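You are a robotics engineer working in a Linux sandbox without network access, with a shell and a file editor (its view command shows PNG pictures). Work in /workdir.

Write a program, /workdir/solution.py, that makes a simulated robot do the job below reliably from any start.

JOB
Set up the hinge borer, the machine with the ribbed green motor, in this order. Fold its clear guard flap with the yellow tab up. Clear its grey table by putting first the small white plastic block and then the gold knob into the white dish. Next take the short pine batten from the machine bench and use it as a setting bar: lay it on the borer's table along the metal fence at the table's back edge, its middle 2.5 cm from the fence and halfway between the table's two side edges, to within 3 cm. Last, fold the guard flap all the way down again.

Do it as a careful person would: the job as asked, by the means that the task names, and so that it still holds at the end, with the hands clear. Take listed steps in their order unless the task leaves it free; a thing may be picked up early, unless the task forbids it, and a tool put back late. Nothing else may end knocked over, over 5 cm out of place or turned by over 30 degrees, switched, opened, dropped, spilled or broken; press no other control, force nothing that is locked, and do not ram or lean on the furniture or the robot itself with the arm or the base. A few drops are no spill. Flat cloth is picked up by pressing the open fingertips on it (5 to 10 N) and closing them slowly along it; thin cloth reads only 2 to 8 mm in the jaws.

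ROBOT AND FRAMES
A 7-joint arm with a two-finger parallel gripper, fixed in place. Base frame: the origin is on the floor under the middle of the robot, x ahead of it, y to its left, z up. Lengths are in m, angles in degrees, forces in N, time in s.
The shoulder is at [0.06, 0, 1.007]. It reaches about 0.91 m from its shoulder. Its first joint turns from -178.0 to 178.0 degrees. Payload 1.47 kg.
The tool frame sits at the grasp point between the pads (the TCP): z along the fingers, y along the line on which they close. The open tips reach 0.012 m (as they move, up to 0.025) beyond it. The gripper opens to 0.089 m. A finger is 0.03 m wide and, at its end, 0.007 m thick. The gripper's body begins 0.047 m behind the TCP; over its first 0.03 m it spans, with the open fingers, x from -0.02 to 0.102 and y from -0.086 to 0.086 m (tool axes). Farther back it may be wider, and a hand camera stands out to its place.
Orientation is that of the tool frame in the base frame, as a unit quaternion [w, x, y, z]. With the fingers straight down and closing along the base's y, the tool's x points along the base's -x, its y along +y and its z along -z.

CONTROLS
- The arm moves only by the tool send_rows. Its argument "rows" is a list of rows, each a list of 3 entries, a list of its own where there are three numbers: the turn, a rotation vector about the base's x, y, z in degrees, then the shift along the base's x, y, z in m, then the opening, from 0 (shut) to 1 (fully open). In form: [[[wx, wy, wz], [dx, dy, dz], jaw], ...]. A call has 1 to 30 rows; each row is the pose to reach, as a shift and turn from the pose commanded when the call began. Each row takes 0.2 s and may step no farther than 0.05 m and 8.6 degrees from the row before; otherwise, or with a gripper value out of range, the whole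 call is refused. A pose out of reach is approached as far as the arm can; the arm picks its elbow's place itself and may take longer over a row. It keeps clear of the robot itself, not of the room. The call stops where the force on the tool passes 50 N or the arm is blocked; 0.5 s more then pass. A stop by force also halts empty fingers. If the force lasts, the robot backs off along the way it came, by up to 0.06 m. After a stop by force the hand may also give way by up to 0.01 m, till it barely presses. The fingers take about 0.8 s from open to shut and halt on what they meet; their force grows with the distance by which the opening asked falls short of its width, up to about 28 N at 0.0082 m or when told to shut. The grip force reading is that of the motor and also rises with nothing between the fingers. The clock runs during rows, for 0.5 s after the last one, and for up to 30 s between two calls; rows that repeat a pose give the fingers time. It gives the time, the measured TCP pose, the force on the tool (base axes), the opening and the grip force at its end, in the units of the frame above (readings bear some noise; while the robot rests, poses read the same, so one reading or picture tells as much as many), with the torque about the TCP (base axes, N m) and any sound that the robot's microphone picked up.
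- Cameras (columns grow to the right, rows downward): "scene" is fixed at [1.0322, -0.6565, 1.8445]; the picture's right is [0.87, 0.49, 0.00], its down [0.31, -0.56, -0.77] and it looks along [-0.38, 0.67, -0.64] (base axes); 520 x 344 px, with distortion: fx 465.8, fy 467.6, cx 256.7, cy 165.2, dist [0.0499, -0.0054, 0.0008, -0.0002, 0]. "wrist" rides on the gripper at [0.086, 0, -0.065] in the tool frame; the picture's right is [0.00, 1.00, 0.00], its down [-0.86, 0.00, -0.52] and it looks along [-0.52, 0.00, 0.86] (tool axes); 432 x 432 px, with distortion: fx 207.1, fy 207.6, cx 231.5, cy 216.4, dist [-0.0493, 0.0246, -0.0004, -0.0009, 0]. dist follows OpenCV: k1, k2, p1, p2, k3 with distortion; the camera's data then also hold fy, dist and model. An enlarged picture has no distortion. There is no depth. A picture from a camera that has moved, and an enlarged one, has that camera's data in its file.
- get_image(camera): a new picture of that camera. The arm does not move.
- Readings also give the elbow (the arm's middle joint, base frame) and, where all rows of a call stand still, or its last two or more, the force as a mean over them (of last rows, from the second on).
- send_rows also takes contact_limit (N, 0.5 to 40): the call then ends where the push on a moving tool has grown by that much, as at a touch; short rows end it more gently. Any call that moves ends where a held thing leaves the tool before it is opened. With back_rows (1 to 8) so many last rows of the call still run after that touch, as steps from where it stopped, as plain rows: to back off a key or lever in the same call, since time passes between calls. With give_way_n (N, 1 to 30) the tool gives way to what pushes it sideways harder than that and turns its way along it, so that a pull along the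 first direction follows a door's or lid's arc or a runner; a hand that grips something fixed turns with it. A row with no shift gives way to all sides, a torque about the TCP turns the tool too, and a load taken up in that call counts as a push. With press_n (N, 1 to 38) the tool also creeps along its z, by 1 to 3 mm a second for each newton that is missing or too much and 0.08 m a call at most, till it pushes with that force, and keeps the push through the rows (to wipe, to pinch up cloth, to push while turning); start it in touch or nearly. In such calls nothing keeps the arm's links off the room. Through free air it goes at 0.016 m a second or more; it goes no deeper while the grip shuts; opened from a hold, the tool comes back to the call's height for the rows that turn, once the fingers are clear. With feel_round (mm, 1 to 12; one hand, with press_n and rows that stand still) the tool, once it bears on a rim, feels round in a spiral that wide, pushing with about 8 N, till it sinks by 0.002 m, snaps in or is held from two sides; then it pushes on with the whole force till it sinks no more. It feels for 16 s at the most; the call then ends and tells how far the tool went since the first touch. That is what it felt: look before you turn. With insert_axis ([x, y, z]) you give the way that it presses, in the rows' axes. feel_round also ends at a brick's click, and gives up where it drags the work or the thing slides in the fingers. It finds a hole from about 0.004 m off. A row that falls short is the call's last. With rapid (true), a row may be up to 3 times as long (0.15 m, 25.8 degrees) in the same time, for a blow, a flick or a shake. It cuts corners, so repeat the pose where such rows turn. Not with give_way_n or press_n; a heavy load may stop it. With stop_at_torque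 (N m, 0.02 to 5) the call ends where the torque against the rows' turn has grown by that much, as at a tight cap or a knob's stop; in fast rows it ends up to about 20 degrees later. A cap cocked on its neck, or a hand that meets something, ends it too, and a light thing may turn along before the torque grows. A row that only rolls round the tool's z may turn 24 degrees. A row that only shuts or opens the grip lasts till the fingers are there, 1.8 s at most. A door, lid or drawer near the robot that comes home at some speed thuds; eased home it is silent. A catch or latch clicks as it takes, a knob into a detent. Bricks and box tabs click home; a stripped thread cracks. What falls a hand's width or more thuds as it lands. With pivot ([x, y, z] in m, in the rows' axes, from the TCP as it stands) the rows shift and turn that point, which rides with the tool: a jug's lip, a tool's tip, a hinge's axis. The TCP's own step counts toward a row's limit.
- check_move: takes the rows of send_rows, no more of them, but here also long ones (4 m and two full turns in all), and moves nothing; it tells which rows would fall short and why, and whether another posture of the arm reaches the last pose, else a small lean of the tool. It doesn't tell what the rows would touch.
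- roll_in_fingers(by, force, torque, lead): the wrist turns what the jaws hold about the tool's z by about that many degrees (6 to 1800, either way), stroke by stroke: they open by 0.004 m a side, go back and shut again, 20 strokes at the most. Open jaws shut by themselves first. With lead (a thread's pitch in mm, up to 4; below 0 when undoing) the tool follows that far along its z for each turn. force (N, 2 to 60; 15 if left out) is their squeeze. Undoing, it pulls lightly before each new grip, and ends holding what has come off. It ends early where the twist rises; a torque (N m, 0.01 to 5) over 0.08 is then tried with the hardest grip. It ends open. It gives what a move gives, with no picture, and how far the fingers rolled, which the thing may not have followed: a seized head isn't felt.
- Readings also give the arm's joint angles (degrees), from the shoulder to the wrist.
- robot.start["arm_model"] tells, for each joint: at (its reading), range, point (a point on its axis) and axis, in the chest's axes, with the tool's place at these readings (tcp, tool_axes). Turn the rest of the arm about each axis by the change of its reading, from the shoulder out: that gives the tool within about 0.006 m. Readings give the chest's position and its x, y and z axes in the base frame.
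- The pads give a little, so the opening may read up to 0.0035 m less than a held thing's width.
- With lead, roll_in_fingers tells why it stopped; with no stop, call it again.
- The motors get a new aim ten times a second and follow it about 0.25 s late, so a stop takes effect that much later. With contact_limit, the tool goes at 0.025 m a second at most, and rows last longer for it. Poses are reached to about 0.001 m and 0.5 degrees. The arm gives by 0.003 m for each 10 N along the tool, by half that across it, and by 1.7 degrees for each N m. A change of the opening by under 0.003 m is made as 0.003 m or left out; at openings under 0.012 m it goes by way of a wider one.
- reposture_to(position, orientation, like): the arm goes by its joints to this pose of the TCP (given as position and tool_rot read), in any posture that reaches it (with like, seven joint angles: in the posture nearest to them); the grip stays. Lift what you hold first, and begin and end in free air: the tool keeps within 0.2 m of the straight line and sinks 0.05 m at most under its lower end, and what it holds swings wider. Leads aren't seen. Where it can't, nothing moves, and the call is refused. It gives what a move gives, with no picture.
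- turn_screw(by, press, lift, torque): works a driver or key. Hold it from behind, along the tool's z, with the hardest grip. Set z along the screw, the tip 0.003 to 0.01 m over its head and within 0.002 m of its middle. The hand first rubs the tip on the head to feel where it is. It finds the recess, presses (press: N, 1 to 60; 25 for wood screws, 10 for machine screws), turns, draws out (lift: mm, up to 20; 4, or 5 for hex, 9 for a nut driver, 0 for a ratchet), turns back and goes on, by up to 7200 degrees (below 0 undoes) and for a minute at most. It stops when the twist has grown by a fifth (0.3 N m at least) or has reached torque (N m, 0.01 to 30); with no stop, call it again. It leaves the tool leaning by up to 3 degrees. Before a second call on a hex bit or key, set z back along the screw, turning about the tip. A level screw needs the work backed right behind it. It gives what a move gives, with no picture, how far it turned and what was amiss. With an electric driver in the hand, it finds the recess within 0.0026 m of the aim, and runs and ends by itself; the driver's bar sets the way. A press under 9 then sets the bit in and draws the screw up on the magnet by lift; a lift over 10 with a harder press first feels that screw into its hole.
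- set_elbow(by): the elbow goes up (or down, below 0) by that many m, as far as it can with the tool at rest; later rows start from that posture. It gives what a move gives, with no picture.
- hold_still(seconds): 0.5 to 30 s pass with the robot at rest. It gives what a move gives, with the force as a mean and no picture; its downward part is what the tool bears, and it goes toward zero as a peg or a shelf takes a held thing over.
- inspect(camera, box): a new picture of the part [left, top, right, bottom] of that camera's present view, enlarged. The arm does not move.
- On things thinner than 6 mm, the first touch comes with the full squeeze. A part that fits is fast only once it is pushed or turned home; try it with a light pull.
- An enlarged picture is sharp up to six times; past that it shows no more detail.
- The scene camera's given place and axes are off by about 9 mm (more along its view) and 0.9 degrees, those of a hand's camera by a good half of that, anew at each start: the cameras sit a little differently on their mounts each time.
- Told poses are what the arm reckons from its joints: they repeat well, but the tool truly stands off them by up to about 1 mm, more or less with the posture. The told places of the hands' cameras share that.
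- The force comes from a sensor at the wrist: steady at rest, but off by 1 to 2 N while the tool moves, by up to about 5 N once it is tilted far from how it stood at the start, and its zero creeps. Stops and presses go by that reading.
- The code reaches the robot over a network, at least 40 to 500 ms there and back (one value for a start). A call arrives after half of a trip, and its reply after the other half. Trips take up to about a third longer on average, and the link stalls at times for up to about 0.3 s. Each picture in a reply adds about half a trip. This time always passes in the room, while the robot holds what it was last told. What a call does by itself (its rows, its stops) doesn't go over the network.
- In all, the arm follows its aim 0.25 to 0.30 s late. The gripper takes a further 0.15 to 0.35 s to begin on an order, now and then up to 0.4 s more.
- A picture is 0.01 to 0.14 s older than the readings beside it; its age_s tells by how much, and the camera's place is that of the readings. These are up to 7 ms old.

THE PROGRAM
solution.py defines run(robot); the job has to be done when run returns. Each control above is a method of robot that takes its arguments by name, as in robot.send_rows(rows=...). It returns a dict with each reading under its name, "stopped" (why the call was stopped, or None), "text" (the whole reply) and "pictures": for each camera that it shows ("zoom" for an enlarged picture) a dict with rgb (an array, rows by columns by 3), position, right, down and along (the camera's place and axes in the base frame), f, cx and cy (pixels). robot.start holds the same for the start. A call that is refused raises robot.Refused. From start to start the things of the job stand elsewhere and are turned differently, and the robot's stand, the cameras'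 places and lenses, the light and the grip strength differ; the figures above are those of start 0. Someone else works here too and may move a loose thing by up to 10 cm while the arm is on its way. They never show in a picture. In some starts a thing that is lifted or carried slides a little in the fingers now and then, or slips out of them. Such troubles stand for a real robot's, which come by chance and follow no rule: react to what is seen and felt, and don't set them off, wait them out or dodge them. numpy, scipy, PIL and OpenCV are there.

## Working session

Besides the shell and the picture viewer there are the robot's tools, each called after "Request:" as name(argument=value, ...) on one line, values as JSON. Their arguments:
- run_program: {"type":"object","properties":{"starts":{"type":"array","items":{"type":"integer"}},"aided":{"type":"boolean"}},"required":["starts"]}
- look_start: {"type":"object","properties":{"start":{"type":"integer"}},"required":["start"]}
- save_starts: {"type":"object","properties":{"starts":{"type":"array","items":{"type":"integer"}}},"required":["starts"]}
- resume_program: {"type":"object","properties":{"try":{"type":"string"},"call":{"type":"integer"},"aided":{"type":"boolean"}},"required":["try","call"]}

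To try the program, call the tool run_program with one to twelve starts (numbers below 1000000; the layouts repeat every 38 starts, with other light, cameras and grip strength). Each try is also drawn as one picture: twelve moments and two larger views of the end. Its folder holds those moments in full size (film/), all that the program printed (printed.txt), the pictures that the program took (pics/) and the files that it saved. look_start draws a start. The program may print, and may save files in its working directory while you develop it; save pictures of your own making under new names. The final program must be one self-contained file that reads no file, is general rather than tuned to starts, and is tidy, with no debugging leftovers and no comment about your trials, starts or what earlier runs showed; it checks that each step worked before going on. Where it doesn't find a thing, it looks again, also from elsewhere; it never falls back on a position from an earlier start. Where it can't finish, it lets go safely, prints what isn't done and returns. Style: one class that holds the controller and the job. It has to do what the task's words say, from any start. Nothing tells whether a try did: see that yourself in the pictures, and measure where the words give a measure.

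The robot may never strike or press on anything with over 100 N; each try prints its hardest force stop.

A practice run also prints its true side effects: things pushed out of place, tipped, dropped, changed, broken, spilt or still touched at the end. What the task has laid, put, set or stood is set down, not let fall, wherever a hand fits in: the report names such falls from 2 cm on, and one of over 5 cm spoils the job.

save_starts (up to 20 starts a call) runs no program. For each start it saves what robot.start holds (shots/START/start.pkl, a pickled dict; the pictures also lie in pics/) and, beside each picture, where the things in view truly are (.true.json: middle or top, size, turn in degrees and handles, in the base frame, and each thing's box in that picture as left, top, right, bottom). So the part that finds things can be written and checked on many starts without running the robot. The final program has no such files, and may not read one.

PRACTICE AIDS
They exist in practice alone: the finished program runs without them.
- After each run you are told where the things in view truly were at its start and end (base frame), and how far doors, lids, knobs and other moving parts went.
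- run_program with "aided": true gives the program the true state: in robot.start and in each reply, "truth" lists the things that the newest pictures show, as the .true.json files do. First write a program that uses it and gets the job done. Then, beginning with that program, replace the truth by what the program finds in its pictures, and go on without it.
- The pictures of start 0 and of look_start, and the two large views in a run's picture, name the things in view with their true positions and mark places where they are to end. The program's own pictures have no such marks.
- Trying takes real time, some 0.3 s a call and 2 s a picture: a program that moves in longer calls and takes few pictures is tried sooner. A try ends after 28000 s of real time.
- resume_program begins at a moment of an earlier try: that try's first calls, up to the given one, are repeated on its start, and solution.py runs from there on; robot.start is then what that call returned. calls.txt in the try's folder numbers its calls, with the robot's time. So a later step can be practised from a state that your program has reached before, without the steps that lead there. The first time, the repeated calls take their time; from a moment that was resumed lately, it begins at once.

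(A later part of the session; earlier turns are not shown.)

```bash
cd /workdir && ls . src dev runs && wc -l src/* && cat src/a_head.py
```

```text
.:
dev
pics
runs
shots
solution.py
src
start0

dev:
aid.py
ba1.py
base.py
calib.pkl
cam.py
dbg.py
ds.py
e1.py
e14.npy
e2.py
e3.py
e4.py
e5.py
e6.py
e7.py
e8.py
edit.py
fake.py
fit1.py
gaps.py
kin.py
kin0.py
m0.png
m12.png
m24.png
m36.png
mk.sh
mont.py
names.py
ov.py
ov2.py
ovl.py
pc.py
sheet.py
show.py
t.png
t.py
t1.py
t2.py
t3.py
t4.py
t5.py

runs:
003_start1
004_start26
005_start14
006_start15
007_start15
008_start16
009_start36
010_start14
011_start10
011_start13
011_start22
011_start29
011_start4
011_start5
011_start8
011_start9
012_start38
012_start39
012_start40
012_start41
012_start44
012_start45
012_start49
012_start50
012_start53
012_start54
012_start55
012_start56

src:
a_head.py
b_see.py
c_motion.py
d_view.py
e_job.py
  210 src/a_head.py
  170 src/b_see.py
  300 src/c_motion.py
  173 src/d_view.py
  490 src/e_job.py
 1343 total
"""Set up the hinge borer: guard up, clear the table, lay the setting bar, guard down.

All planning is done in the borer's frame: x points from the operator to the fence, y runs
along the fence to the left, z is the height over the floor, and the spindle stands at y = 0.
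Where that frame lies, and where the loose things are, is found in the pictures.
"""
from itertools import product
from types import SimpleNamespace

import cv2
import numpy as np
from scipy.optimize import least_squares
from scipy.spatial import ConvexHull
from scipy.spatial.transform import Rotation

# ---- The workshop, as boxes (x0, x1, y0, y1, z0, z1) in the borer's frame ----
BENCH_Z, TABLE_Z, FENCE_X = 0.88, 0.94, 0.100
FIXTURES = {
    "bench": (-0.258, 0.47, -2.0, 0.423, 0.70, BENCH_Z),
    "table": (-0.177, FENCE_X, -0.29, 0.29, 0.925, TABLE_Z),
    "foot": (-0.165, 0.36, -0.28, 0.28, 0.88, 0.925),
    "fence": (FENCE_X, 0.128, -0.29, 0.29, TABLE_Z, 0.965),
    "stop": (0.046, FENCE_X, 0.200, 0.225, 0.942, 0.965),
    "head": (0.018, 0.20, -0.069, 0.069, 1.093, 1.18),
    "cutter": (0.0605, 0.0955, -0.0175, 0.0175, 1.018, 1.035),
    "shank": (0.072, 0.084, -0.006, 0.006, 1.035, 1.065),
    "chuck": (0.0605, 0.0955, -0.0175, 0.0175, 1.065, 1.095),
    "motor": (0.020, 0.14, -0.06, 0.06, 1.18, 1.40),
    "columns": (0.20, 0.32, -0.15, 0.15, 0.925, 1.52),
    "hood": (0.135, 0.26, 0.01, 0.17, 0.925, 1.035),
    "switch box": (0.143, 0.23, -0.277, -0.163, 0.925, 1.082),
    "switch": (0.115, 0.143, -0.22, -0.19, 0.99, 1.02),
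    "feed lever": (-0.06, 0.28, -0.19, -0.12, 1.42, 1.65),
    "black case": (-0.225, -0.04, 0.29, 0.41, 0.88, 0.976),
    "drill foot": (-0.09, 0.30, -0.75, -0.51, 0.88, 0.916),
    "drill table": (-0.057, 0.16, -0.81, -0.46, 1.028, 1.05),
    "drill fence": (0.045, 0.125, -0.81, -0.46, 1.05, 1.09),
    "drill quill": (0.0, 0.32, -0.68, -0.58, 1.05, 1.32),
    "drill guard": (-0.10, 0.02, -0.70, -0.56, 1.23, 1.29),
    "drill head": (-0.05, 0.45, -0.73, -0.54, 1.31, 1.60),
    "wall": (0.46, 0.60, -2.0, 1.0, 0.0, 2.5),
    "side wall": (-1.5, 0.60, 0.50, 0.70, 0.0, 2.5),
}
HINGE = np.array([0.012, 0.0, 1.105])       # the guard turns about y through this point
GUARD_UP = 100.0
GUARD_PARTS = {"guard": (0.010, 0.014, -0.06, 0.06, 1.047, 1.105),      # as it hangs down
               "tab": (-0.009, 0.031, -0.025, 0.025, 1.047, 1.055)}
TAB_GRIP = np.array([-0.002, 0.0, 1.051])
SIZES = {"block": (0.020, 0.042, 0.020), "knob": (0.026, 0.026, 0.025),
         "dish": (0.110, 0.110, 0.024), "batten": (0.290, 0.034, 0.028)}
SMALL = ("block", "knob")
DISH_FLOOR = BENCH_Z + 0.008
TOPS = ("table", "bench")
LEAST_GAP = 0.002
RELEASE = 0.012
BATTEN_GOAL = np.array([FENCE_X - 0.025, 0.0])

# ---- The robot ----
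FULL_OPEN = 0.089
CAMERA_PLACE = np.array([0.086, 0.0, -0.065])
MOUNT_PLAY = np.array([0.01] * 3 + [0.005] * 3)   # how far the hand camera may be turned and shifted
SIGHT = 19.0                                # the middle of the hand camera's free view, off the fingers' line
# Spheres (link, x, y, z, radius) round the arm as it stands straight up, in the chest's axes.
ARM_SPHERES = np.array([
    (1, 0.06, 0.075, 0.0, 0.055), (1, 0.06, 0.07, 0.09, 0.055), (1, 0.06, 0.0, 0.12, 0.05),
    (1, 0.06, 0.0, 0.19, 0.05), (2, 0.1125, 0.01, 0.293, 0.055), (3, 0.1125, -0.07, 0.293, 0.052),
    (3, 0.075, -0.07, 0.345, 0.05), (3, 0.04, -0.06, 0.39, 0.05), (3, 0.035, 0.0, 0.40, 0.048),
    (3, 0.035, 0.0, 0.45, 0.045), (4, 0.035, -0.005, 0.495, 0.045), (4, 0.035, -0.055, 0.54, 0.04),
    (4, 0.035, -0.065, 0.59, 0.04), (4, 0.035, -0.06, 0.6355, 0.045), (5, 0.035, 0.0, 0.6355, 0.047),
    (5, 0.0, 0.0, 0.635, 0.047), (5, -0.041, 0.0, 0.625, 0.047), (5, -0.015, 0.0, 0.675, 0.042),
    (5, -0.041, 0.0, 0.68, 0.04)])
# Spheres (x, y, z, radius) round the arm's column and the camera mast, in the chest's axes.
COLUMN_SPHERES = np.array([(0.06, 0.0, z, 0.068) for z in (0.0, -0.07, -0.14, -0.21)])
MAST_SPHERES = np.array([(-0.10, 0.18, z, 0.05) for z in np.arange(-0.25, 0.42, 0.05)]
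                        + [(-0.08, 0.17, 0.47, 0.11)])
# The hand's rigid parts in the tool frame: centre, half size, turn about y.
HAND_PARTS = [((0.0, 0.0, -0.0585), (0.024, 0.051, 0.0115), 0), ((0.0, 0.0, -0.0925), (0.031, 0.051, 0.0225), 0),
              ((0.0, 0.0, -0.1325), (0.037, 0.047, 0.0175), 0),
              ((0.0, -0.008, -0.165), (0.037, 0.045, 0.015), 0), ((-0.044, 0.0, -0.098), (0.011, 0.018, 0.018), 0),
              ((0.091, 0.0, -0.083), (0.012, 0.012, 0.012), -31), ((0.058, 0.0, -0.106), (0.027, 0.005, 0.005), -33)]
AHEAD, LEFT, UP = np.eye(3)


def turn(axis, degrees):
    """Rotation matrix about the axis 'x', 'y' or 'z'."""
    return Rotation.from_euler(axis, degrees, degrees=True).as_matrix()


def aim(heading, pitch, roll=0.0):
    """Tool axes: fingers `pitch` off straight down towards `heading`; camera ahead at roll 0."""
    return turn("z", heading) @ turn("y", -pitch) @ np.diag([1.0, -1.0, -1.0]) @ turn("z", roll)


def unit(vectors):
    return vectors / (np.linalg.norm(vectors, axis=-1, keepdims=True) + 1e-12)


def box(bounds):
    """Centre, axes and half size of an upright box."""
    low, high = np.array(bounds[::2]), np.array(bounds[1::2])
    return (low + high) / 2, np.eye(3), (high - low) / 2


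def stack(boxes):
    return tuple(np.array(part, float) for part in zip(*boxes))


def point_gaps(points, boxes):
    """Distances from points (..., 3) to each of the stacked boxes: (..., boxes)."""
    centres, axes, halves = boxes
    local = points.reshape(-1, 3) @ axes.transpose(1, 0, 2).reshape(3, -1)
    local = local.reshape(points.shape[:-1] + centres.shape) - np.einsum("bi,bij->bj", centres, axes)
    return np.linalg.norm(np.maximum(np.abs(local) - halves, 0.0), axis=-1)


def box_gaps(a, b):
    """Widest separating gap between the boxes of two stacks, pair by pair; below 0 they overlap."""
    (centre_a, axes_a, half_a), (centre_b, axes_b, half_b) = a, b
    r = axes_a.transpose(0, 2, 1) @ axes_b
    t = np.einsum("ki,kij->kj", centre_b - centre_a, axes_a)
    s, n1, n2 = np.abs(r), [1, 2, 0], [2, 0, 1]
    face_a = np.abs(t) - half_a - np.einsum("kij,kj->ki", s, half_b)
    face_b = np.abs(np.einsum("ki,kij->kj", t, r)) - half_b - np.einsum("ki,kij->kj", half_a, s)
    edge = (np.abs(t[:, n2, None] * r[:, n1] - t[:, n1, None] * r[:, n2])
            - half_a[:, n1, None] * s[:, n2] - half_a[:, n2, None] * s[:, n1]
            - half_b[:, None, n1] * s[:, :, n2] - half_b[:, None, n2] * s[:, :, n1])
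    edge = np.where(s < 0.999, edge / np.sqrt(np.maximum(1 - r * r, 1e-3)), -1.0)
    return np.maximum(np.maximum(face_a.max(1), face_b.max(1)), edge.max((1, 2)))


def sample_path(path, step=0.01, degrees=5.0):
    """Positions and axes along straight legs through the poses of a path, both ends included."""
    places, axes = [np.asarray(path[0][0], float)[None]], [path[0][1][None]]
    for (p0, r0), (p1, r1) in zip(path, path[1:]):
        swing = Rotation.from_matrix(r1 @ r0.T).as_rotvec()
        count = np.ceil(max(np.linalg.norm(np.subtract(p1, p0)) / step, np.degrees(np.linalg.norm(swing)) / degrees, 1))
        share = np.arange(1, count + 1)[:, None] / count
        places.append(p0 + share * np.subtract(p1, p0))
        axes.append(Rotation.from_rotvec(share * swing).as_matrix() @ r0)
    return np.concatenate(places), np.concatenate(axes)


def corners(shape):
    centre, axes, half = shape
    return centre + (np.array(list(product((-1, 1), repeat=3))) * half) @ axes.T


def moved(pose, shift):
    return pose[0] + shift, pose[1]


def heading_of(axes):
    return np.degrees(np.arctan2(axes[1, 0], axes[0, 0]))


def heading_to(start, goal):
    return np.degrees(np.arctan2(goal[1] - start[1], goal[0] - start[0]))


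def is_hidden(eye, points, boxes):
    """Which of the points have one of the stacked boxes between them and the eye."""
    centres, axes, halves = boxes
    start = np.einsum("bi,bij->bj", eye - centres, axes)
    rays = ((points - eye) @ axes.transpose(1, 0, 2).reshape(3, -1)).reshape(len(points), -1, 3)
    pace = 1 / np.where(np.abs(rays) < 1e-9, 1e-9, rays)
    enter, leave = (-start * pace - halves * np.abs(pace)).max(2), (-start * pace + halves * np.abs(pace)).min(2)
    return ((enter < leave) & (enter > 0) & (enter < 1)).any(1)


def wrap(degrees, period=360):
    return (degrees + period / 2) % period - period / 2


def tightness(gap):
    """The cost of passing an obstacle by this gap."""
    return 3.0 * (1 - min(gap, 0.015) / 0.015) ** 2


def top_at(point, margin=0.0):
    """The height of the top under a point, or None within `margin` of an edge or off the bench."""
    for name in TOPS:
        x0, x1, y0, y1, _, z = FIXTURES[name]
        inside = min(point[0] - x0, point[1] - y0, y1 - point[1])
        if inside > 0 and point[0] < x1:
            return z if inside >= margin else None
    return None


def tip_reach(width):
    """How far the fingertips stand beyond the TCP at this opening."""
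    return np.sqrt(0.055 ** 2 - (width / 2 - 0.008) ** 2) - 0.0295


def hand_boxes(width):
    """The hand at this opening, as boxes in the tool frame."""
    boxes = [(centre, turn("y", angle), half) for centre, half, angle in HAND_PARTS]
    tip, y = tip_reach(width), width / 2
    knuckle = np.array([np.interp(width, (0, 0.049, 0.089), values)
                        for values in ((0.046, 0.067, 0.080), (-0.040, -0.050, -0.068))])
    link = knuckle - (y + 0.011, tip - 0.043)
    middle = knuckle - link / 2
    for side in (1, -1):
        boxes += [((0, side * (y + 0.0035), tip - 0.02), np.eye(3), (0.015, 0.0035, 0.02)),
                  ((0, side * (y + 0.010), tip - 0.022), np.eye(3), (0.009, 0.004, 0.016)),
                  ((0, side * (y + 0.010), tip - 0.046), np.eye(3), (0.015, 0.009, 0.009)),
                  ((0, side * middle[0], middle[1]), turn("x", side * np.degrees(np.arctan2(link[1], link[0]))),
                   (0.009, np.linalg.norm(link) / 2 + 0.004, 0.007))]
    return boxes
```

```bash
cd /workdir && cat src/b_see.py
```

```text
def edges_of(vertices, spacing):
    """Samples along the edges of a convex body: rows of a point and its two faces' normals."""
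    hull, rows = ConvexHull(vertices), []
    for facet, (ends, others) in enumerate(zip(hull.simplices, hull.neighbors)):
        for k, other in enumerate(others):
            one, two = hull.equations[[facet, other], :3]
            if facet < other and one @ two < 0.999:
                start, end = hull.points[np.delete(ends, k)]
                count = max(1, round(np.linalg.norm(end - start) / spacing))
                rows += [(start + (end - start) * (i + 0.5) / count, one, two) for i in range(count)]
    return np.array(rows)


def lathe(profile, sides):
    """The corners of a round body, from its (radius, height) profile."""
    return np.array([turn("z", 360 * k / sides) @ (radius, 0, height) for radius, height in profile for k in range(sides)])


def read_picture(picture):
    """A picture as a view without distortion, in the channels lightness, warmth and greenness."""
    lens = np.array([[picture["f"], 0, picture["cx"]], [0, picture.get("fy", picture["f"]), picture["cy"]], [0, 0, 1]])
    rgb = cv2.GaussianBlur(np.asarray(picture["rgb"], np.float32), (0, 0), 0.6)
    maps = cv2.initUndistortRectifyMap(lens, np.array(picture.get("dist", [0.0] * 5)), None, lens, rgb.shape[1::-1], cv2.CV_32FC1)
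    rgb = cv2.remap(rgb, *maps, cv2.INTER_CUBIC, borderMode=cv2.BORDER_REPLICATE)
    image = np.log(np.maximum(rgb, 0) + 12) @ np.float32([[1 / 3, 1, -0.5], [1 / 3, 0, 1], [1 / 3, -1, -0.5]])
    tints, white = image[::4, ::4, 1:][rgb[::4, ::4].mean(2) > 60], np.zeros(2)
    for radius in (0.25, 0.15, 0.1, 0.1):
        near = np.linalg.norm(tints - white, axis=1) < radius
        white = np.median(tints[near], axis=0) if near.any() else white
    image[..., 1:] -= white
    axes = Rotation.from_matrix(np.transpose([picture["right"], picture["down"], picture["along"]])).as_matrix()
    return SimpleNamespace(image=image, focal=lens.diagonal()[:2], middle=lens[:2, 2], size=np.array(rgb.shape[1::-1]),
                           told=(np.array(picture["position"]), axes))


def project(view, points):
    """Pixels and depths of points."""
    local = (points - view.eye) @ view.axes
    return local[..., :2] / np.maximum(local[..., 2:], 1e-3) * view.focal + view.middle, local[..., 2]


def colours_at(view, pixels):
    flat = np.resize(np.float32(pixels), (pixels.size // 2000 + 1, 1000, 2))
    found = cv2.remap(view.image, flat, None, cv2.INTER_LINEAR, borderMode=cv2.BORDER_REPLICATE)
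    return found.reshape(-1, 3)[:pixels.size // 2].reshape(*pixels.shape[:-1], 3)


def depth_map(view, boxes):
    """How far each fourth pixel sees before it meets one of the stacked boxes."""
    centres, axes, halves = boxes
    pixels = np.stack(np.meshgrid(*(np.arange(1.5, side, 4) for side in view.size)), -1)
    rays = np.float32(np.dstack([(pixels - view.middle) / view.focal, np.ones(pixels.shape[:2])]) @ view.axes.T)
    depths = np.full(pixels.shape[:2], 9.0, np.float32)
    for centre, turned, half in zip(centres, axes, halves):
        pace = 1 / (np.tensordot(turned.T, rays, (1, 2)) + 1e-12)
        middle, span = ((centre - view.eye) @ turned)[:, None, None] * pace, half[:, None, None] * np.abs(pace)
        enter, leave = (middle - span).max(0), (middle + span).min(0)
        depths = np.where((enter < leave) & (enter > 0) & (enter < depths), enter, depths)
    return np.float32(depths)


def in_sight(view, pixels, depths):
    """Which projected points lie in the picture with nothing known before them."""
    cells = np.clip(pixels / 4, 0, np.array(view.depths.shape[::-1]) - 1).astype(int)
    return (((pixels > 3) & (pixels < view.size - 4)).all(-1) & (depths > 0.02)
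            & (depths < view.depths[cells[..., 1], cells[..., 0]]))


def contour(view, edges, places, axes, creases):
    """A body's outline in a view, for each of its poses, as far as it is in sight.

    Gives, sample by sample: which pose and sample it is, its point, its pixel and depth,
    and the way out of the body in the picture.
    """
    points, one, two = edges.transpose(1, 0, 2)
    eyes = np.einsum("ni,nij->nj", view.eye - places, axes)
    facing = [eyes @ normals.T > (points * normals).sum(1) for normals in (one, two)]
    pose, sample = np.nonzero(facing[0] | facing[1] if creases else facing[0] ^ facing[1])
    spots = np.einsum("kij,kj->ki", axes[pose], points[sample]) + places[pose]
    pixels, depths = project(view, spots)
    seen = in_sight(view, pixels, depths)
    pose, sample = pose[seen], sample[seen]
    outward = np.cross(np.cross(one, two)[sample], points[sample] - eyes[pose])
    outward *= np.sign((outward * (one + two)[sample]).sum(1, keepdims=True))
    outward = unit(np.einsum("kij,kj->ki", axes[pose], outward) @ view.axes[:, :2])
    return pose, sample, spots[seen], pixels[seen], depths[seen], outward


def climb(score, start, steps, rounds):
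    """The best point near a start, by ever finer grids; also gives its score."""
    grid = np.array(sorted(product((0, -1, 1, -2, 2), repeat=len(start)), key=np.linalg.norm))
    for shrink in 0.5 ** np.arange(rounds):
        trials = start + grid * steps * shrink
        scores = score(trials)
        start = trials[np.argmax(scores)]
    return start, scores.max()


def colour_fit(colours, kind):
    """From -1 to 1: how well colours suit a kind of surface."""
    low, high = np.array(TINTS[kind]).T
    return np.clip(np.minimum(colours[..., 1:] - low, high - colours[..., 1:]).min(-1) / 0.07, -1, 1)


def may_show(name, view, pixels, depths):
    """A quick test of where a thing's middle could be: its tint is there, and a small thing has sharp edges round it."""
    spread = np.array([(0, 0), *(turn("z", angle)[:2, 0] for angle in range(0, 360, 45))]) * view.focal * 0.007
    colours = colours_at(view, pixels[:, None] + spread / np.maximum(depths, 0.05)[:, None, None])
    suited = (colour_fit(colours, LOOKS[name][0]) > 0).mean(1) > 0.5
    if name != "block":
        return suited
    wider = colours_at(view, pixels[:, None] + 2.6 * spread / np.maximum(depths, 0.05)[:, None, None])
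    return suited & (np.ptp(np.hstack([colours, wider])[..., 0], axis=1) > 0.12)


def outline_support(name, views, places, axes, blur=0.0, stride=1):
    """How well the views show a thing's outline at each pose: summed support and sample count, side by side."""
    edges, (kind, contrast, faint) = OUTLINES[name][::stride], LOOKS[name]
    outward = edges[:, 1] + edges[:, 2]
    sides = np.argmax(np.hstack([outward[:, :2], -outward[:, :2]]) * np.tile(SIZES[name][:2], 2) ** 2, 1)
    sums, counts = np.zeros((2, 4 * len(places)))
    for view in views:
        pose, sample, _, pixels, depths, normals = contour(view, edges, places, axes, contrast is None)
        normals *= np.maximum(1.0, blur * view.focal[0] / depths)[:, None]
        colours = colours_at(view, pixels[:, None] + np.array([[-3], [-1], [1], [3]]) * normals[:, None])
        jumps = colours[:, :-1] - colours[:, 1:]
        jumps = np.linalg.norm(jumps, axis=2) if contrast is None else np.maximum(jumps @ contrast, 0.0)
        sharp = np.maximum(jumps[:, 1] - (jumps[:, 0] + jumps[:, 2]) * (0.2 if blur else 0.5), 0.0) / (jumps[:, 1] + faint)
        cells = 4 * pose + sides[sample]
        sums += np.bincount(cells, sharp * (colour_fit(colours[:, 1], kind) + 1) / 2, len(sums))
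        counts += np.bincount(cells, minlength=len(sums))
    return sums.reshape(-1, 4), counts.reshape(-1, 4)


def outline_fit(*arguments):
    """From 0 to 1: how well all four sides of a thing show at each pose."""
    sums, counts = outline_support(*arguments)
    return np.exp(np.log((sums + 0.2) / (counts + 1.5)).mean(1))


# Points by which the borer is first told from its surroundings: (colour, weight, points).
LANDMARKS = [("grey", 1.0, list(product(np.linspace(-0.165, 0.07, 5), np.linspace(-0.275, 0.275, 8), [TABLE_Z]))),
             ("pine", 1.0, list(product([-0.245], np.linspace(-0.8, 0.4, 13), [BENCH_Z]))),
             ("pine", 1.0, list(product([-0.192], np.linspace(-0.28, 0.28, 8), [TABLE_Z]))),
             ("pine", 1.0, list(product(np.linspace(-0.15, 0.09, 5), (-0.305, 0.305), [TABLE_Z]))),
             ("pine", 1.0, list(product(np.linspace(-0.15, 0.2, 6), (-0.36, -0.42), [BENCH_Z]))),
             ("grey", 0.7, list(product((-0.275, -0.33), np.linspace(-0.8, 0.4, 10), [BENCH_Z]))),
             ("grey", 0.7, list(product((-0.04, 0.03), (-0.55, -0.65, -0.75), [1.047]))),
             ("green", 1.5, list(product((0.05, 0.11), (-0.03, 0.03), (1.23, 1.28, 1.33))))]
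# Sharp edges by which the borer's place and the hand camera's mounting are then measured.
BORER_EDGES = np.vstack([edges_of(corners(box(bounds)), spacing) for bounds, spacing in (
    (FIXTURES["table"], 0.012), (FIXTURES["fence"], 0.02), (FIXTURES["stop"], 0.01), (GUARD_PARTS["tab"], 0.01))])
OUTLINES = {
    "block": edges_of([(x, y, z) for x, z in ((-0.01, -0.01), (0.01, -0.01), (0.01, 0.01), (0.004, 0.01), (-0.01, -0.004))
                       for y in (-0.021, 0.021)], 0.005),
    "knob": np.vstack([edges_of(lathe(profile, 16), 0.008) for profile in (
        ((0.0135, -0.0125), (0.0153, -0.010), (0.015, -0.007)), ((0.0055, 0.002), (0.0075, 0.0125)))]),
    "dish": edges_of(lathe(((0.032, -0.012), (0.056, 0.0105)), 32), 0.03),
    "batten": edges_of(corners((np.zeros(3), np.eye(3), np.array(SIZES["batten"]) / 2)), 0.011)}
# Ranges of warmth and greenness.
TINTS = {"pine": ((0.13, 1.3), (-0.2, 0.3)), "grey": ((-0.4, 0.13), (-0.2, 0.11)), "green": ((-0.9, 0.05), (0.10, 0.9)),
         "white": ((-0.4, 0.25), (-0.2, 0.12)), "gold": ((0.45, 4.0), (-0.05, 2.0))}
# A thing's tint, the channels in which it stands out (None: in any way), and what counts as a faint edge.
LOOKS = {"block": ("white", None, 0.04), "knob": ("gold", (0, 1, 0), 0.15),
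         "dish": ("white", (0.3, -1, 0), 0.06), "batten": ("pine", None, 0.06)}
# The ways in which a thing can lie: its axes, and the headings to try. The usual way comes first.
RESTS = {"block": [(np.eye(3), range(0, 360, 15)), (turn("y", 180), range(0, 360, 15)), (turn("x", 90), range(0, 360, 20))],
         "knob": [(np.eye(3), [0]), (turn("y", 180), [0]), (turn("y", 90), range(0, 360, 20))],
         "dish": [(np.eye(3), [0])],
         "batten": [(np.eye(3), range(0, 180, 3)), (turn("x", 90), range(0, 180, 3))]}
```

```bash
cd /workdir && cat src/c_motion.py src/d_view.py
```

```text
class BorerSetup:
    """The controller and the job."""

    def __init__(self, robot):
        self.robot = robot
        self.reading = robot.start
        self.random = np.random.default_rng(0)
        self.origin, self.axes = np.zeros(3), np.eye(3)     # the borer's frame in the base frame
        self.width = FULL_OPEN                              # the opening last asked for
        self.guard = 0.0                                    # the guard's angle
        self.things = {}                                    # name: (centre, axes) as last seen
        self.last_seen = {}                                 # name: where to look for it first
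        self.held = None                                    # (name, centre, axes) in the tool frame
        self.mount = np.zeros(6)                            # the hand camera's mounting error
        self.margin = 0.0                                   # how far the borer's frame may be off
        self.read_arm_model()

    # ---------------------------------------------------------------- the arm's kinematics

    def read_arm_model(self):
        """Turn the told arm back to its zero posture."""
        model = self.robot.start["arm_model"]
        self.chest = np.array(self.robot.start["chest position"])
        self.limits = np.array(model["range"])
        rotation, shift = np.eye(3), np.zeros(3)
        self.joints = []
        for angle, point, axis in zip(model["at"], model["point"], model["axis"]):
            point, axis = rotation @ point + shift, unit(rotation @ axis)
            self.joints.append((point, axis, np.cross(np.eye(3), axis)))
            back = Rotation.from_rotvec(-angle * axis, degrees=True).as_matrix()
            rotation, shift = back @ rotation, back @ (shift - point) + point
        self.zero_tool = (rotation @ model["tcp"] + shift,
                          Rotation.from_matrix(rotation @ np.transpose(model["tool_axes"])).as_matrix())

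    def chain(self, postures):
        """Link frames, TCP poses and Jacobians of a batch of postures, in the borer's frame."""
        angles = np.radians(postures)[:, :, None, None]
        rotation = np.broadcast_to(self.axes.T, (len(postures), 3, 3))
        shift = np.broadcast_to((self.chest - self.origin) @ self.axes, (len(postures), 3))
        links, pivots, spins = [], [], []
        for k, (point, axis, skew) in enumerate(self.joints):
            pivots.append(rotation @ point + shift)
            spins.append(rotation @ axis)
            rotation = rotation @ (np.eye(3) + np.sin(angles[:, k]) * skew + (1 - np.cos(angles[:, k])) * (skew @ skew))
            shift = pivots[-1] - rotation @ point
            links.append((rotation, shift))
        places = rotation @ self.zero_tool[0] + shift
        spins = np.stack(spins, 1)
        jacobians = np.concatenate([np.cross(spins, places[:, None] - np.stack(pivots, 1)), spins], 2)
        return links, places, rotation @ self.zero_tool[1], jacobians.transpose(0, 2, 1)

    def reach(self, postures, place, axes, rounds):
        """Move each posture to a tool pose by the least joint motion; also give the miss."""
        for done in range(rounds + 1):
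            _, places, tools, jacobians = self.chain(postures)
            error = np.hstack([place - places, Rotation.from_matrix(axes @ tools.transpose(0, 2, 1)).as_rotvec()])
            if done == rounds:
                return postures, np.linalg.norm(error * (1, 1, 1, 0.2, 0.2, 0.2), axis=1)
            square = jacobians @ jacobians.transpose(0, 2, 1) + 2e-5 * np.eye(6)
            step = np.einsum("nij,ni->nj", jacobians, np.linalg.solve(square, error[..., None])[..., 0])
            step *= np.minimum(1.0, 0.5 / (np.abs(step).max(1, keepdims=True) + 1e-9))
            postures = postures + np.degrees(step)

    def follow(self, postures, path):
        """The postures that rows along a path lead to, and how much room the arm has on the way.

        The room is below 0 where the arm cannot go that way.
        """
        trail, alive = [], np.arange(len(postures))
        postures, room = postures.copy(), np.full(len(postures), 1.0)
        for place, axes in zip(*sample_path(path, 0.025, 8.0)):
            if len(alive):
                moved, miss = self.reach(postures[alive], place, axes, 2)
                sound = (miss < 0.001) & (np.abs(moved - postures[alive]).max(1) < 25)
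                room[alive] = np.minimum(room[alive], np.where(sound, self.arm_room(moved), -1.0))
                postures[alive] = moved
                alive = alive[room[alive] > 0]
            trail.append(postures.copy())
        return np.array(trail), room

    def plan_posture(self, path):
        """The best posture to begin a path in, with its cost; None if no posture gets through."""
        place, axes = path[0]
        local = self.origin + self.axes @ place - self.chest
        seeds = self.random.uniform((-80, -60, -100, 50, -170, -40, -170), (80, 50, 100, 150, 170, 140, 170), (90, 7))
        seeds[:, 0] += np.degrees(np.arctan2(local[1], local[0]))
        seeds[:15] = self.posture + self.random.normal(0, 15, (15, 7))
        seeds[0] = self.posture
        postures, miss = self.reach(seeds, place, axes, 22)
        postures = (postures[miss < 0.001] + 180) % 360 - 180
        if not len(postures):
            return None
        trail, room = self.follow(postures, path)
        cost = (2.0 * (1 - np.minimum(room, 0.03) / 0.03) ** 2 + np.abs(postures - self.posture).sum(1) / 600
                + np.abs(trail[:, :, 2]).max(0) / 300 + np.abs(np.diff(trail, axis=0)).sum((0, 2)) / 1000)
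        best = np.argmin(np.where(room > 0, cost, np.inf))
        return (postures[best], cost[best]) if room[best] > 0 else None

    # ---------------------------------------------------------------- clearances

    def obstacles(self, without=()):
        """Everything known to stand about, as named boxes."""
        boxes = {name: box(bounds + self.margin * np.array((-1, 1, -1, 1, 0, 0))) for name, bounds in FIXTURES.items()}
        swing = turn("y", self.guard)
        for name, bounds in GUARD_PARTS.items():
            centre, _, half = box(bounds)
            boxes[name] = (HINGE + swing @ (centre - HINGE), swing, half + self.margin)
        for name, (centre, axes) in self.things.items():
            if name == "dish":
                for k in range(12):
                    spoke = turn("z", 30 * k)
                    boxes[f"dish {k}"] = (centre + spoke @ (0.044, 0, 0.002), spoke @ turn("y", -40), (0.016, 0.014, 0.002))
            else:
                boxes[name] = (centre, axes, np.array(SIZES[name]) * ((0.43, 0.43, 0.5) if name == "knob" else 0.5))
        return {name: shape for name, shape in boxes.items() if name.rstrip("0123456789 ") not in without}

    def hand_room(self, places, axes, width, load=None, close=(), without=()):
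        """The least gap (0.03 at most) that the hand and its load keep, pose by pose.

        The hand is meant to come near the obstacles in `close`: gaps to them count tenfold.
        """
        parts = hand_boxes(width)
        if load:
            parts.append((load[1], load[2], np.array(SIZES[load[0]]) / 2))
            without = (*without, load[0])
        named = self.obstacles(without)
        world, (centres, turns, halves) = stack(named.values()), stack(parts)
        weights = np.array([10.0 if name.rstrip("0123456789 ") in close else 1.0 for name in named])
        world[2][weights > 1, :2] += 0.003
        centres = places[:, None] + np.einsum("nij,pj->npi", axes, centres)
        pose, part, other = np.nonzero(point_gaps(centres, world) < np.linalg.norm(halves, axis=1)[:, None] + 0.03)
        room = np.full(len(places), 0.03)
        if len(pose):
            gaps = box_gaps((centres[pose, part], axes[pose] @ turns[part], halves[part]),
                            tuple(item[other] for item in world))
            np.minimum.at(room, pose, gaps * weights[other])
        return room

    def path_room(self, path, width, **options):
        return self.hand_room(*sample_path(path, 0.008, 4.0), width, **options).min()

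    def arm_room(self, postures):
        """How far each posture keeps from the room, from the robot itself and from its limits."""
        links, places, tools, _ = self.chain(postures)
        spheres = np.stack([links[int(s[0])][0] @ s[1:4] + links[int(s[0])][1] for s in ARM_SPHERES]
                           + [places + tools @ p for p in ((0, 0, -0.1), (0.09, 0, -0.08), (0, 0, -0.02))], 1)
        radii = np.append(ARM_SPHERES[:, 4], (0.06, 0.025, 0.06))

        def apart(group, centres, sizes):
            span = np.linalg.norm(spheres[:, group, None] - centres, axis=-1)
            return (span - radii[group, None] - sizes).min((1, 2))

        def fixed(table):
            return (self.chest + table[:, :3] - self.origin) @ self.axes, table[:, 3]

        world = stack(self.obstacles(self.things).values())
        rooms = [(point_gaps(spheres[:, 4:19], world).min(2) - radii[4:19]).min(1) - 0.012,
                 apart(slice(0, 22), *fixed(MAST_SPHERES)) - 0.01,
                 apart(slice(10, 22), *fixed(COLUMN_SPHERES)) - 0.01,
                 apart(slice(11, 22), spheres[:, None, :4], radii[:4]) - 0.005,
                 apart(slice(19, 22), spheres[:, None, 4:13], radii[4:13]) - 0.005,
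                 (np.minimum(postures - self.limits[:, 0], self.limits[:, 1] - postures).min(1) - 6) * 0.0012,
                 np.minimum(postures[:, 3] - 33, 166 - postures[:, 3]) * 0.002]
        return np.min(rooms, axis=0)

    # ---------------------------------------------------------------- moving

    @property
    def posture(self):
        return np.array(self.reading["joint angles"], float)

    @property
    def shoulder(self):
        return (self.chest + self.joints[0][0] - self.origin) @ self.axes

    @property
    def pose(self):
        w, x, y, z = self.reading["tool_rot"]
        return ((np.array(self.reading["position"]) - self.origin) @ self.axes,
                self.axes.T @ Rotation.from_quat((x, y, z, w)).as_matrix())

    def glide(self, path, step=0.03, **options):
        """Run rows through the poses of a path; tell whether the tool got to its end."""
        places, axes = sample_path([self.pose, *path], step, min(7.0, 2 + 250 * step))
        for first in range(1, len(places), 30):
            place, tool = self.pose
            shifts = (places[first:first + 30] - place) @ self.axes.T
            swings = Rotation.from_matrix(axes[first:first + 30] @ tool.T).as_rotvec(degrees=True) @ self.axes.T
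            jaw = min(1.0, self.width / FULL_OPEN)
            self.reading = self.robot.send_rows(
                rows=[[swing.tolist(), shift.tolist(), jaw] for swing, shift in zip(swings, shifts)], **options)
            if self.reading["stopped"] or np.linalg.norm(self.pose[0] - places[first:first + 30][-1]) > 0.01:
                return False
        return True

    def set_jaws(self, width):
        """Open or shut the fingers where they stand; give the opening that they come to."""
        if width != self.width:
            self.width = width
            self.reading = self.robot.send_rows(rows=[[[0, 0, 0], [0, 0, 0], min(1.0, width / FULL_OPEN)]] * 3)
        return self.reading["opening"]

    @staticmethod
    def may_carry(places):
        """A load stays low and over the bench."""
        return places[:, 0].min() > FIXTURES["bench"][0] and places[:, 2].max() < 1.2

    def swing_is_free(self, start, goal, hand_need, arm_need):
        """Whether the straight way in joint space between two postures is clear."""
        postures = np.linspace(start, goal, int(np.abs(goal - start).max() / 3) + 2)
        if self.arm_room(postures).min() < arm_need:
            return False
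        _, places, axes, _ = self.chain(postures)
        if self.held and not self.may_carry(places):
            return False
        return self.path_room(list(zip(places, axes)), self.reading["opening"], load=self.held) >= hand_need

    def find_route(self, goal):
        """Postures that lead from the present one to the goal: two trees grown until they meet."""
        ends = np.array([self.posture, goal])
        _, places, axes, _ = self.chain(ends)
        needs = (min(0.022, self.hand_room(places, axes, self.reading["opening"], self.held).min() - 0.003),
                 min(0.012, self.arm_room(ends).min() - 0.006))
        route = list(ends) if self.swing_is_free(*ends, *needs) else None
        trees = [[[ends[0]]], [[ends[1]]]]
        for attempt in range(1500):
            if route:
                break
            grown, other = trees[attempt % 2], trees[1 - attempt % 2]
            target = ends[0] + self.random.random() * (ends[1] - ends[0]) + self.random.normal(0, 20 + attempt / 20, 7)
            branch = min(grown, key=lambda way: np.linalg.norm(way[-1] - target))
            node = branch[-1] + (target - branch[-1]) * min(1.0, 30 / np.abs(target - branch[-1]).max())
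            if self.swing_is_free(branch[-1], node, *needs):
                grown.append(branch + [node])
                facing = min(other, key=lambda way: np.linalg.norm(way[-1] - node))
                if self.swing_is_free(node, facing[-1], *needs):
                    route = (grown[-1] + facing[::-1])[::1 if attempt % 2 == 0 else -1]
        return route and self.straighten(self.straighten(route, needs)[::-1], needs)[::-1]

    def straighten(self, route, needs):
        """Cut the corners of a route of postures."""
        fine = np.vstack([route[:1], *(np.linspace(a, b, 5)[1:] for a, b in zip(route, route[1:]))])
        short, at = [fine[0]], 0
        while at < len(fine) - 1:
            at = next(k for k in range(len(fine) - 1, at, -1)
                      if k == at + 1 or self.swing_is_free(fine[at], fine[k], *needs))
            short.append(fine[at])
        return short

    def travel(self, goal):
        """Go to a posture by the joints, in short steps that keep to the checked route."""
        for _ in range(4):
            route = self.find_route(goal)
            if route is None:
                return False
            steps = np.vstack([np.linspace(a, b, int(np.abs((b - a) * (1, 1, 1, 1, 1, 1, 0.5)).max() / 35) + 2)[1:]
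                               for a, b in zip(route, route[1:])])
            _, places, axes, _ = self.chain(steps)
            for left, posture, place, tool in zip(range(len(steps))[::-1], steps, places, axes):
                x, y, z, w = Rotation.from_matrix(self.axes @ tool).as_quat().tolist()
                try:
                    self.reading = self.robot.reposture_to(position=(self.origin + self.axes @ place).tolist(),
                                                           orientation=[w, x, y, z], like=posture.tolist())
                except self.robot.Refused:
                    return False
                if self.reading["stopped"] or (left and np.abs(self.posture - posture).max() > 8):
                    break
            else:
                return True
        return False

    def choose(self, options):
        """The cheapest option that the arm can follow, as (path, posture, extra).

        Options are (cost, make); make() gives (more cost, path, extra), or None if it is blocked.
        """
        best, found = None, 0
        for cost, make in sorted(options, key=lambda option: option[0]):
            if found >= 6 or (best and cost + 0.4 > best[0]):
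                break
            made = make()
            plan = made and self.plan_posture(made[1])
            if plan:
                found += 1
                if not best or cost + made[0] + plan[1] < best[0]:
                    best = (cost + made[0] + plan[1], made[1], plan[0], made[2])
        return best and best[1:]

    def can_glide(self, path, need=0.008):
        """Whether rows lead from here along a path with the arm well clear."""
        return self.follow(self.posture[None], [self.pose, *path])[1][0] > need

    def go_to_start(self, path, posture):
        """Bring the tool to a path's first pose, in a posture from which it can follow the path."""
        room = self.path_room([self.pose, path[0]], self.reading["opening"], load=self.held)
        ends = self.hand_room(*stack([self.pose, path[0]]), self.reading["opening"], self.held).min()
        if room >= min(0.02, ends - 0.002) and self.can_glide(path, 0.02):
            return self.glide(path[:1])
        return self.travel(posture) and self.can_glide(path, 0.0)

    # ---------------------------------------------------------------- seeing

    def view_of(self, picture, on_hand=True):
        """Read a picture, and note where the hand and its load stand in it."""
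        view = read_picture(picture)
        view.on_hand = on_hand
        shapes = hand_boxes(self.reading["opening"])
        if self.held:
            shapes.append((*self.held[1:], np.array(SIZES[self.held[0]]) / 2))
        (place, tool), (centres, turns, halves) = self.pose, stack(shapes)
        view.hand = (self.origin + (place + centres @ tool.T) @ self.axes.T, self.axes @ tool @ turns, halves + 0.002)
        return view

    def set_camera(self, view):
        """Put a view's camera into the borer's frame."""
        (place, axes), error = view.told, self.mount * view.on_hand
        view.eye = (place + axes @ error[3:] - self.origin) @ self.axes
        view.axes = self.axes.T @ axes @ Rotation.from_rotvec(error[:3]).as_matrix()

    def settle(self, view, fixtures=True):
        """Place a view, and work out which parts of it the hand and the fixtures cover."""
        self.set_camera(view)
        centres, turns, halves = view.hand
        hand = depth_map(view, ((centres - self.origin) @ self.axes, self.axes.T @ turns, halves)) < 5
        view.depths = np.where(cv2.dilate(np.uint8(hand), np.ones((5, 5))), 0.0, 9.0)
        if fixtures:
            solids = stack(self.obstacles((*SIZES, "bench", "columns", "drill quill", "feed lever", "wall", "side wall")).values())
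            view.depths = np.minimum(view.depths, cv2.erode(depth_map(view, solids), np.ones((3, 3))) * 1.06 + 0.02)
        return view

    def snap(self):
        return self.settle(self.view_of(self.robot.get_image(camera="wrist")["pictures"]["wrist"]))

    def locate_borer(self, views):
        """Find the borer roughly, by the colours of its table, its motor and the bench; give how well they fit."""
        self.origin, self.axes = np.zeros(3), np.eye(3)
        for view in views:
            self.settle(view, fixtures=False)

        def score(trials):
            turned, total = turn("z", trials[:, 2:]), np.zeros(len(trials))
            for view, (kind, weight, points) in product(views, LANDMARKS):
                local = np.array(points) + np.c_[-trials[:, :2], np.zeros(len(trials))][:, None]
                pixels, depths = project(view, local @ turned.transpose(0, 2, 1))
                total += weight * (colour_fit(colours_at(view, pixels), kind) * in_sight(view, pixels, depths)).sum(1)
            return total

        stands = np.array(list(product(np.arange(-0.95, -0.38, 0.025), np.arange(-0.7, 0.6, 0.025), range(-90, 91, 5))))
        scores = np.concatenate([score(part) for part in np.array_split(stands, 20)])
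        (x, y, heading), best = max((climb(score, stand, (0.015, 0.015, 2.0), 3) for stand in stands[np.argsort(-scores)[:10]]),
                                    key=lambda result: result[1])
        self.axes = turn("z", heading)
        self.origin = -self.axes @ (x, y, 0.0)
        return best

    def find_edges(self, view, reach, by_colour):
        """Where the borer's edges show in a view: their points, pixels and normals, and how many were looked for."""
        _, _, spots, pixels, _, normals = contour(view, BORER_EDGES, np.zeros((1, 3)), np.eye(3)[None], not by_colour)
        steps = np.arange(-reach - 1, reach + 1.01, 0.25)
        lines = pixels[:, None] + steps[:, None] * normals[:, None]
        colours = np.mean([colours_at(view, lines + aside * normals[:, None, ::-1] * (1, -1)) for aside in (-2, 0, 2)], 0)
        jumps = np.linalg.norm((colours[:, 8:] - colours[:, :-8]) * ((0, 1, 0) if by_colour else (1, 1, 1)), axis=2)
        peaks = np.argmax(np.minimum(jumps, 0.3 + jumps / 10) * (1 - 0.3 * (steps[4:-4] / reach) ** 2), 1)
        good = (jumps[np.arange(len(peaks)), peaks] > 0.07) & (peaks > 0) & (peaks < jumps.shape[1] - 1)
        return spots[good], (pixels + steps[peaks + 4, None] * normals)[good], normals[good], len(spots)

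    def measure_borer(self, views):
        """Fit the borer's place and the camera's mounting to the edges; give the share of them that fit."""
        def apply(values):
            self.origin, self.axes, self.mount = np.append(values[:2], 0.0), turn("z", np.degrees(values[2])), values[3:]
            for view in views:
                self.set_camera(view)

        def misses(values):
            apply(values)
            return np.concatenate([((project(view, spots)[0] - pixels) * normals).sum(1)
                                   for view, (spots, pixels, normals, _) in zip(views, found)])

        values = np.array([*self.origin[:2], np.radians(heading_of(self.axes)), *self.mount])
        for reach, by_colour in ((28, True), (14, True), (7, True), (4, False), (3, False), (2, False)):
            found = [self.find_edges(self.settle(view), reach, by_colour) for view in views]
            values = least_squares(lambda trial: np.append(misses(trial), trial[3:] / MOUNT_PLAY * reach / 4), values,
                                   loss="cauchy", f_scale=reach / 4, x_scale=0.001).x
        return (np.abs(misses(values)) < 1).sum() / max(100, sum(edges[3] for edges in found))

    def heights_at(self, name, spots):
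        """The height of what a thing would stand on at each spot; 0 off the bench."""
        heights = np.zeros(len(spots))
        for x0, x1, y0, y1, bottom, top in FIXTURES.values():
            inside = (spots[:, 0] > x0) & (spots[:, 0] < x1) & (spots[:, 1] > y0) & (spots[:, 1] < y1)
            heights[inside & (heights < top) & (0.5 < bottom < 0.95)] = top
        allowed = np.isin(heights, (BENCH_Z, TABLE_Z))
        if name in SMALL and "batten" in self.things:
            centre, axes = self.things["batten"]
            on_top = (np.abs((spots - centre[:2]) @ axes[:2]) <= np.array(SIZES["batten"]) / 2).all(1)
            heights[on_top] = centre[2] + self.half_height("batten")
        if name in SMALL and "dish" in self.things:
            radius = np.linalg.norm(spots - self.things["dish"][0][:2], axis=1)
            heights = np.where(radius < 0.055, np.interp(radius, (0.022, 0.055), (DISH_FLOOR, BENCH_Z + 0.024)), heights)
        return heights, allowed

    def refine(self, name, views, centre, axes, step, rounds=4, pull=0.0):
        """Slide and turn a thing's pose until its outline fits best; give the pose and the fit."""
        spin = np.degrees(step / max(SIZES[name]) * 2) * (name != "dish" and not (name == "knob" and abs(axes[2, 2]) > 0.9))

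        def poses(trials):
            return centre + trials @ np.eye(trials.shape[1], 3) * (1, 1, 0), turn("z", trials[:, -1:] * bool(spin)) @ axes

        def score(trials):
            return outline_fit(name, views, *poses(trials)) - pull * np.linalg.norm(trials[:, :2], axis=1)

        steps = np.array([step, step, spin] if spin else [step, step])
        best, fit = climb(score, 0 * steps, steps, rounds)
        return tuple(part[0] for part in poses(best[None])), fit

    def search(self, name, views, around, radius, rest):
        """The pose near a point in which the views show a thing best, and the fit."""
        (lying, headings), pitch = rest, 0.004 if name in SMALL else 0.006
        grid = np.arange(-radius, radius + 0.001, pitch)
        spots = np.stack(np.meshgrid(grid, grid), -1).reshape(-1, 2) + around[:2]
        floors, allowed = self.heights_at(name, spots)
        places = np.c_[spots, floors + np.abs(lying[2]) @ SIZES[name] / 2][allowed & (spots[:, 1] > -0.9)]
        likely = np.zeros(len(places), bool)
        for view in views:
            pixels, depths = project(view, places)
            likely |= in_sight(view, pixels, depths) & may_show(name, view, pixels, depths)
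        places, turns = places[likely], turn("z", np.array(headings)[:, None]) @ lying
        spot, way = np.indices((len(places), len(turns))).reshape(2, -1)
        for share in (0.45, -0.45, 0.2, -0.2) * (name == "batten"):
            clear = self.heights_at(name, (places[spot] + share * SIZES[name][0] * turns[way, :, 0])[:, :2])[0] < places[spot, 2]
            spot, way = spot[clear], way[clear]
        if not len(spot):
            return None, 0.0
        for stride, keep in ((3, 1500), (1, 150)):
            fits = np.concatenate([outline_fit(name, views, places[spot[part]], turns[way[part]], pitch / 2, stride)
                                   for part in np.array_split(np.arange(len(spot)), len(spot) // 10000 + 1)])
            order = np.argsort(-fits)[:keep]
            spot, way = spot[order], way[order]
        results = []
        while len(spot) and len(results) < 8:
            results.append(self.refine(name, views, places[spot[0]], turns[way[0]], pitch / 3))
            other = (np.linalg.norm(places[spot] - places[spot[0]], axis=1) > 0.009) | (turns[way, :, 0] @ turns[way[0], :, 0] < 0.8)
            spot, way = spot[other], way[other]
        self.results = results
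        return max(results, key=lambda result: result[1])

    # ---------------------------------------------------------------- going to look

    def view_pose(self, target, heading, slope, roll, distance):
        """The pose from which the hand camera looks at a target, `slope` degrees off straight down."""
        axes = aim(heading, slope + SIGHT * (-1 if roll else 1), roll)
        sight = axes @ turn("y", -SIGHT)[:, 2]
        return target - distance * sight - axes @ CAMERA_PLACE, axes

    def go_to_view(self, target, distance, slope=25, side=0, rolls=(0, 180)):
        """Bring the hand camera to where it has a clear sight of a target."""
        facing = heading_to(self.shoulder, target) / 2 + side
        ring = target + np.array([0.03 * turn("z", angle)[:, 0] for angle in range(0, 360, 60)])
        solids = stack(self.obstacles((*SIZES, "guard", "bench", "table", "foot")).values())

        def make(pose):
            if self.path_room([pose], self.width, load=self.held) < 0.025:
                return None
            if self.held and not self.may_carry(pose[0][None]):
                return None
            return 3.0 * is_hidden(pose[0] + pose[1] @ CAMERA_PLACE, ring, solids).mean(), [pose], None

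        if not self.held and self.width < FULL_OPEN:
            self.set_jaws(FULL_OPEN)
        plan = self.choose((abs(swing) / 50 + abs(tilt) / 25 + (stretch - 1) * 2,
                            lambda pose=self.view_pose(target, facing + swing, slope + tilt, roll, distance * stretch): make(pose))
                           for swing, tilt, roll, stretch in product((0, -25, 25, -50, 50), (0, -15, 15, 30), rolls, (1, 1.25)))
        return bool(plan) and self.go_to_start(*plan[:2])
```

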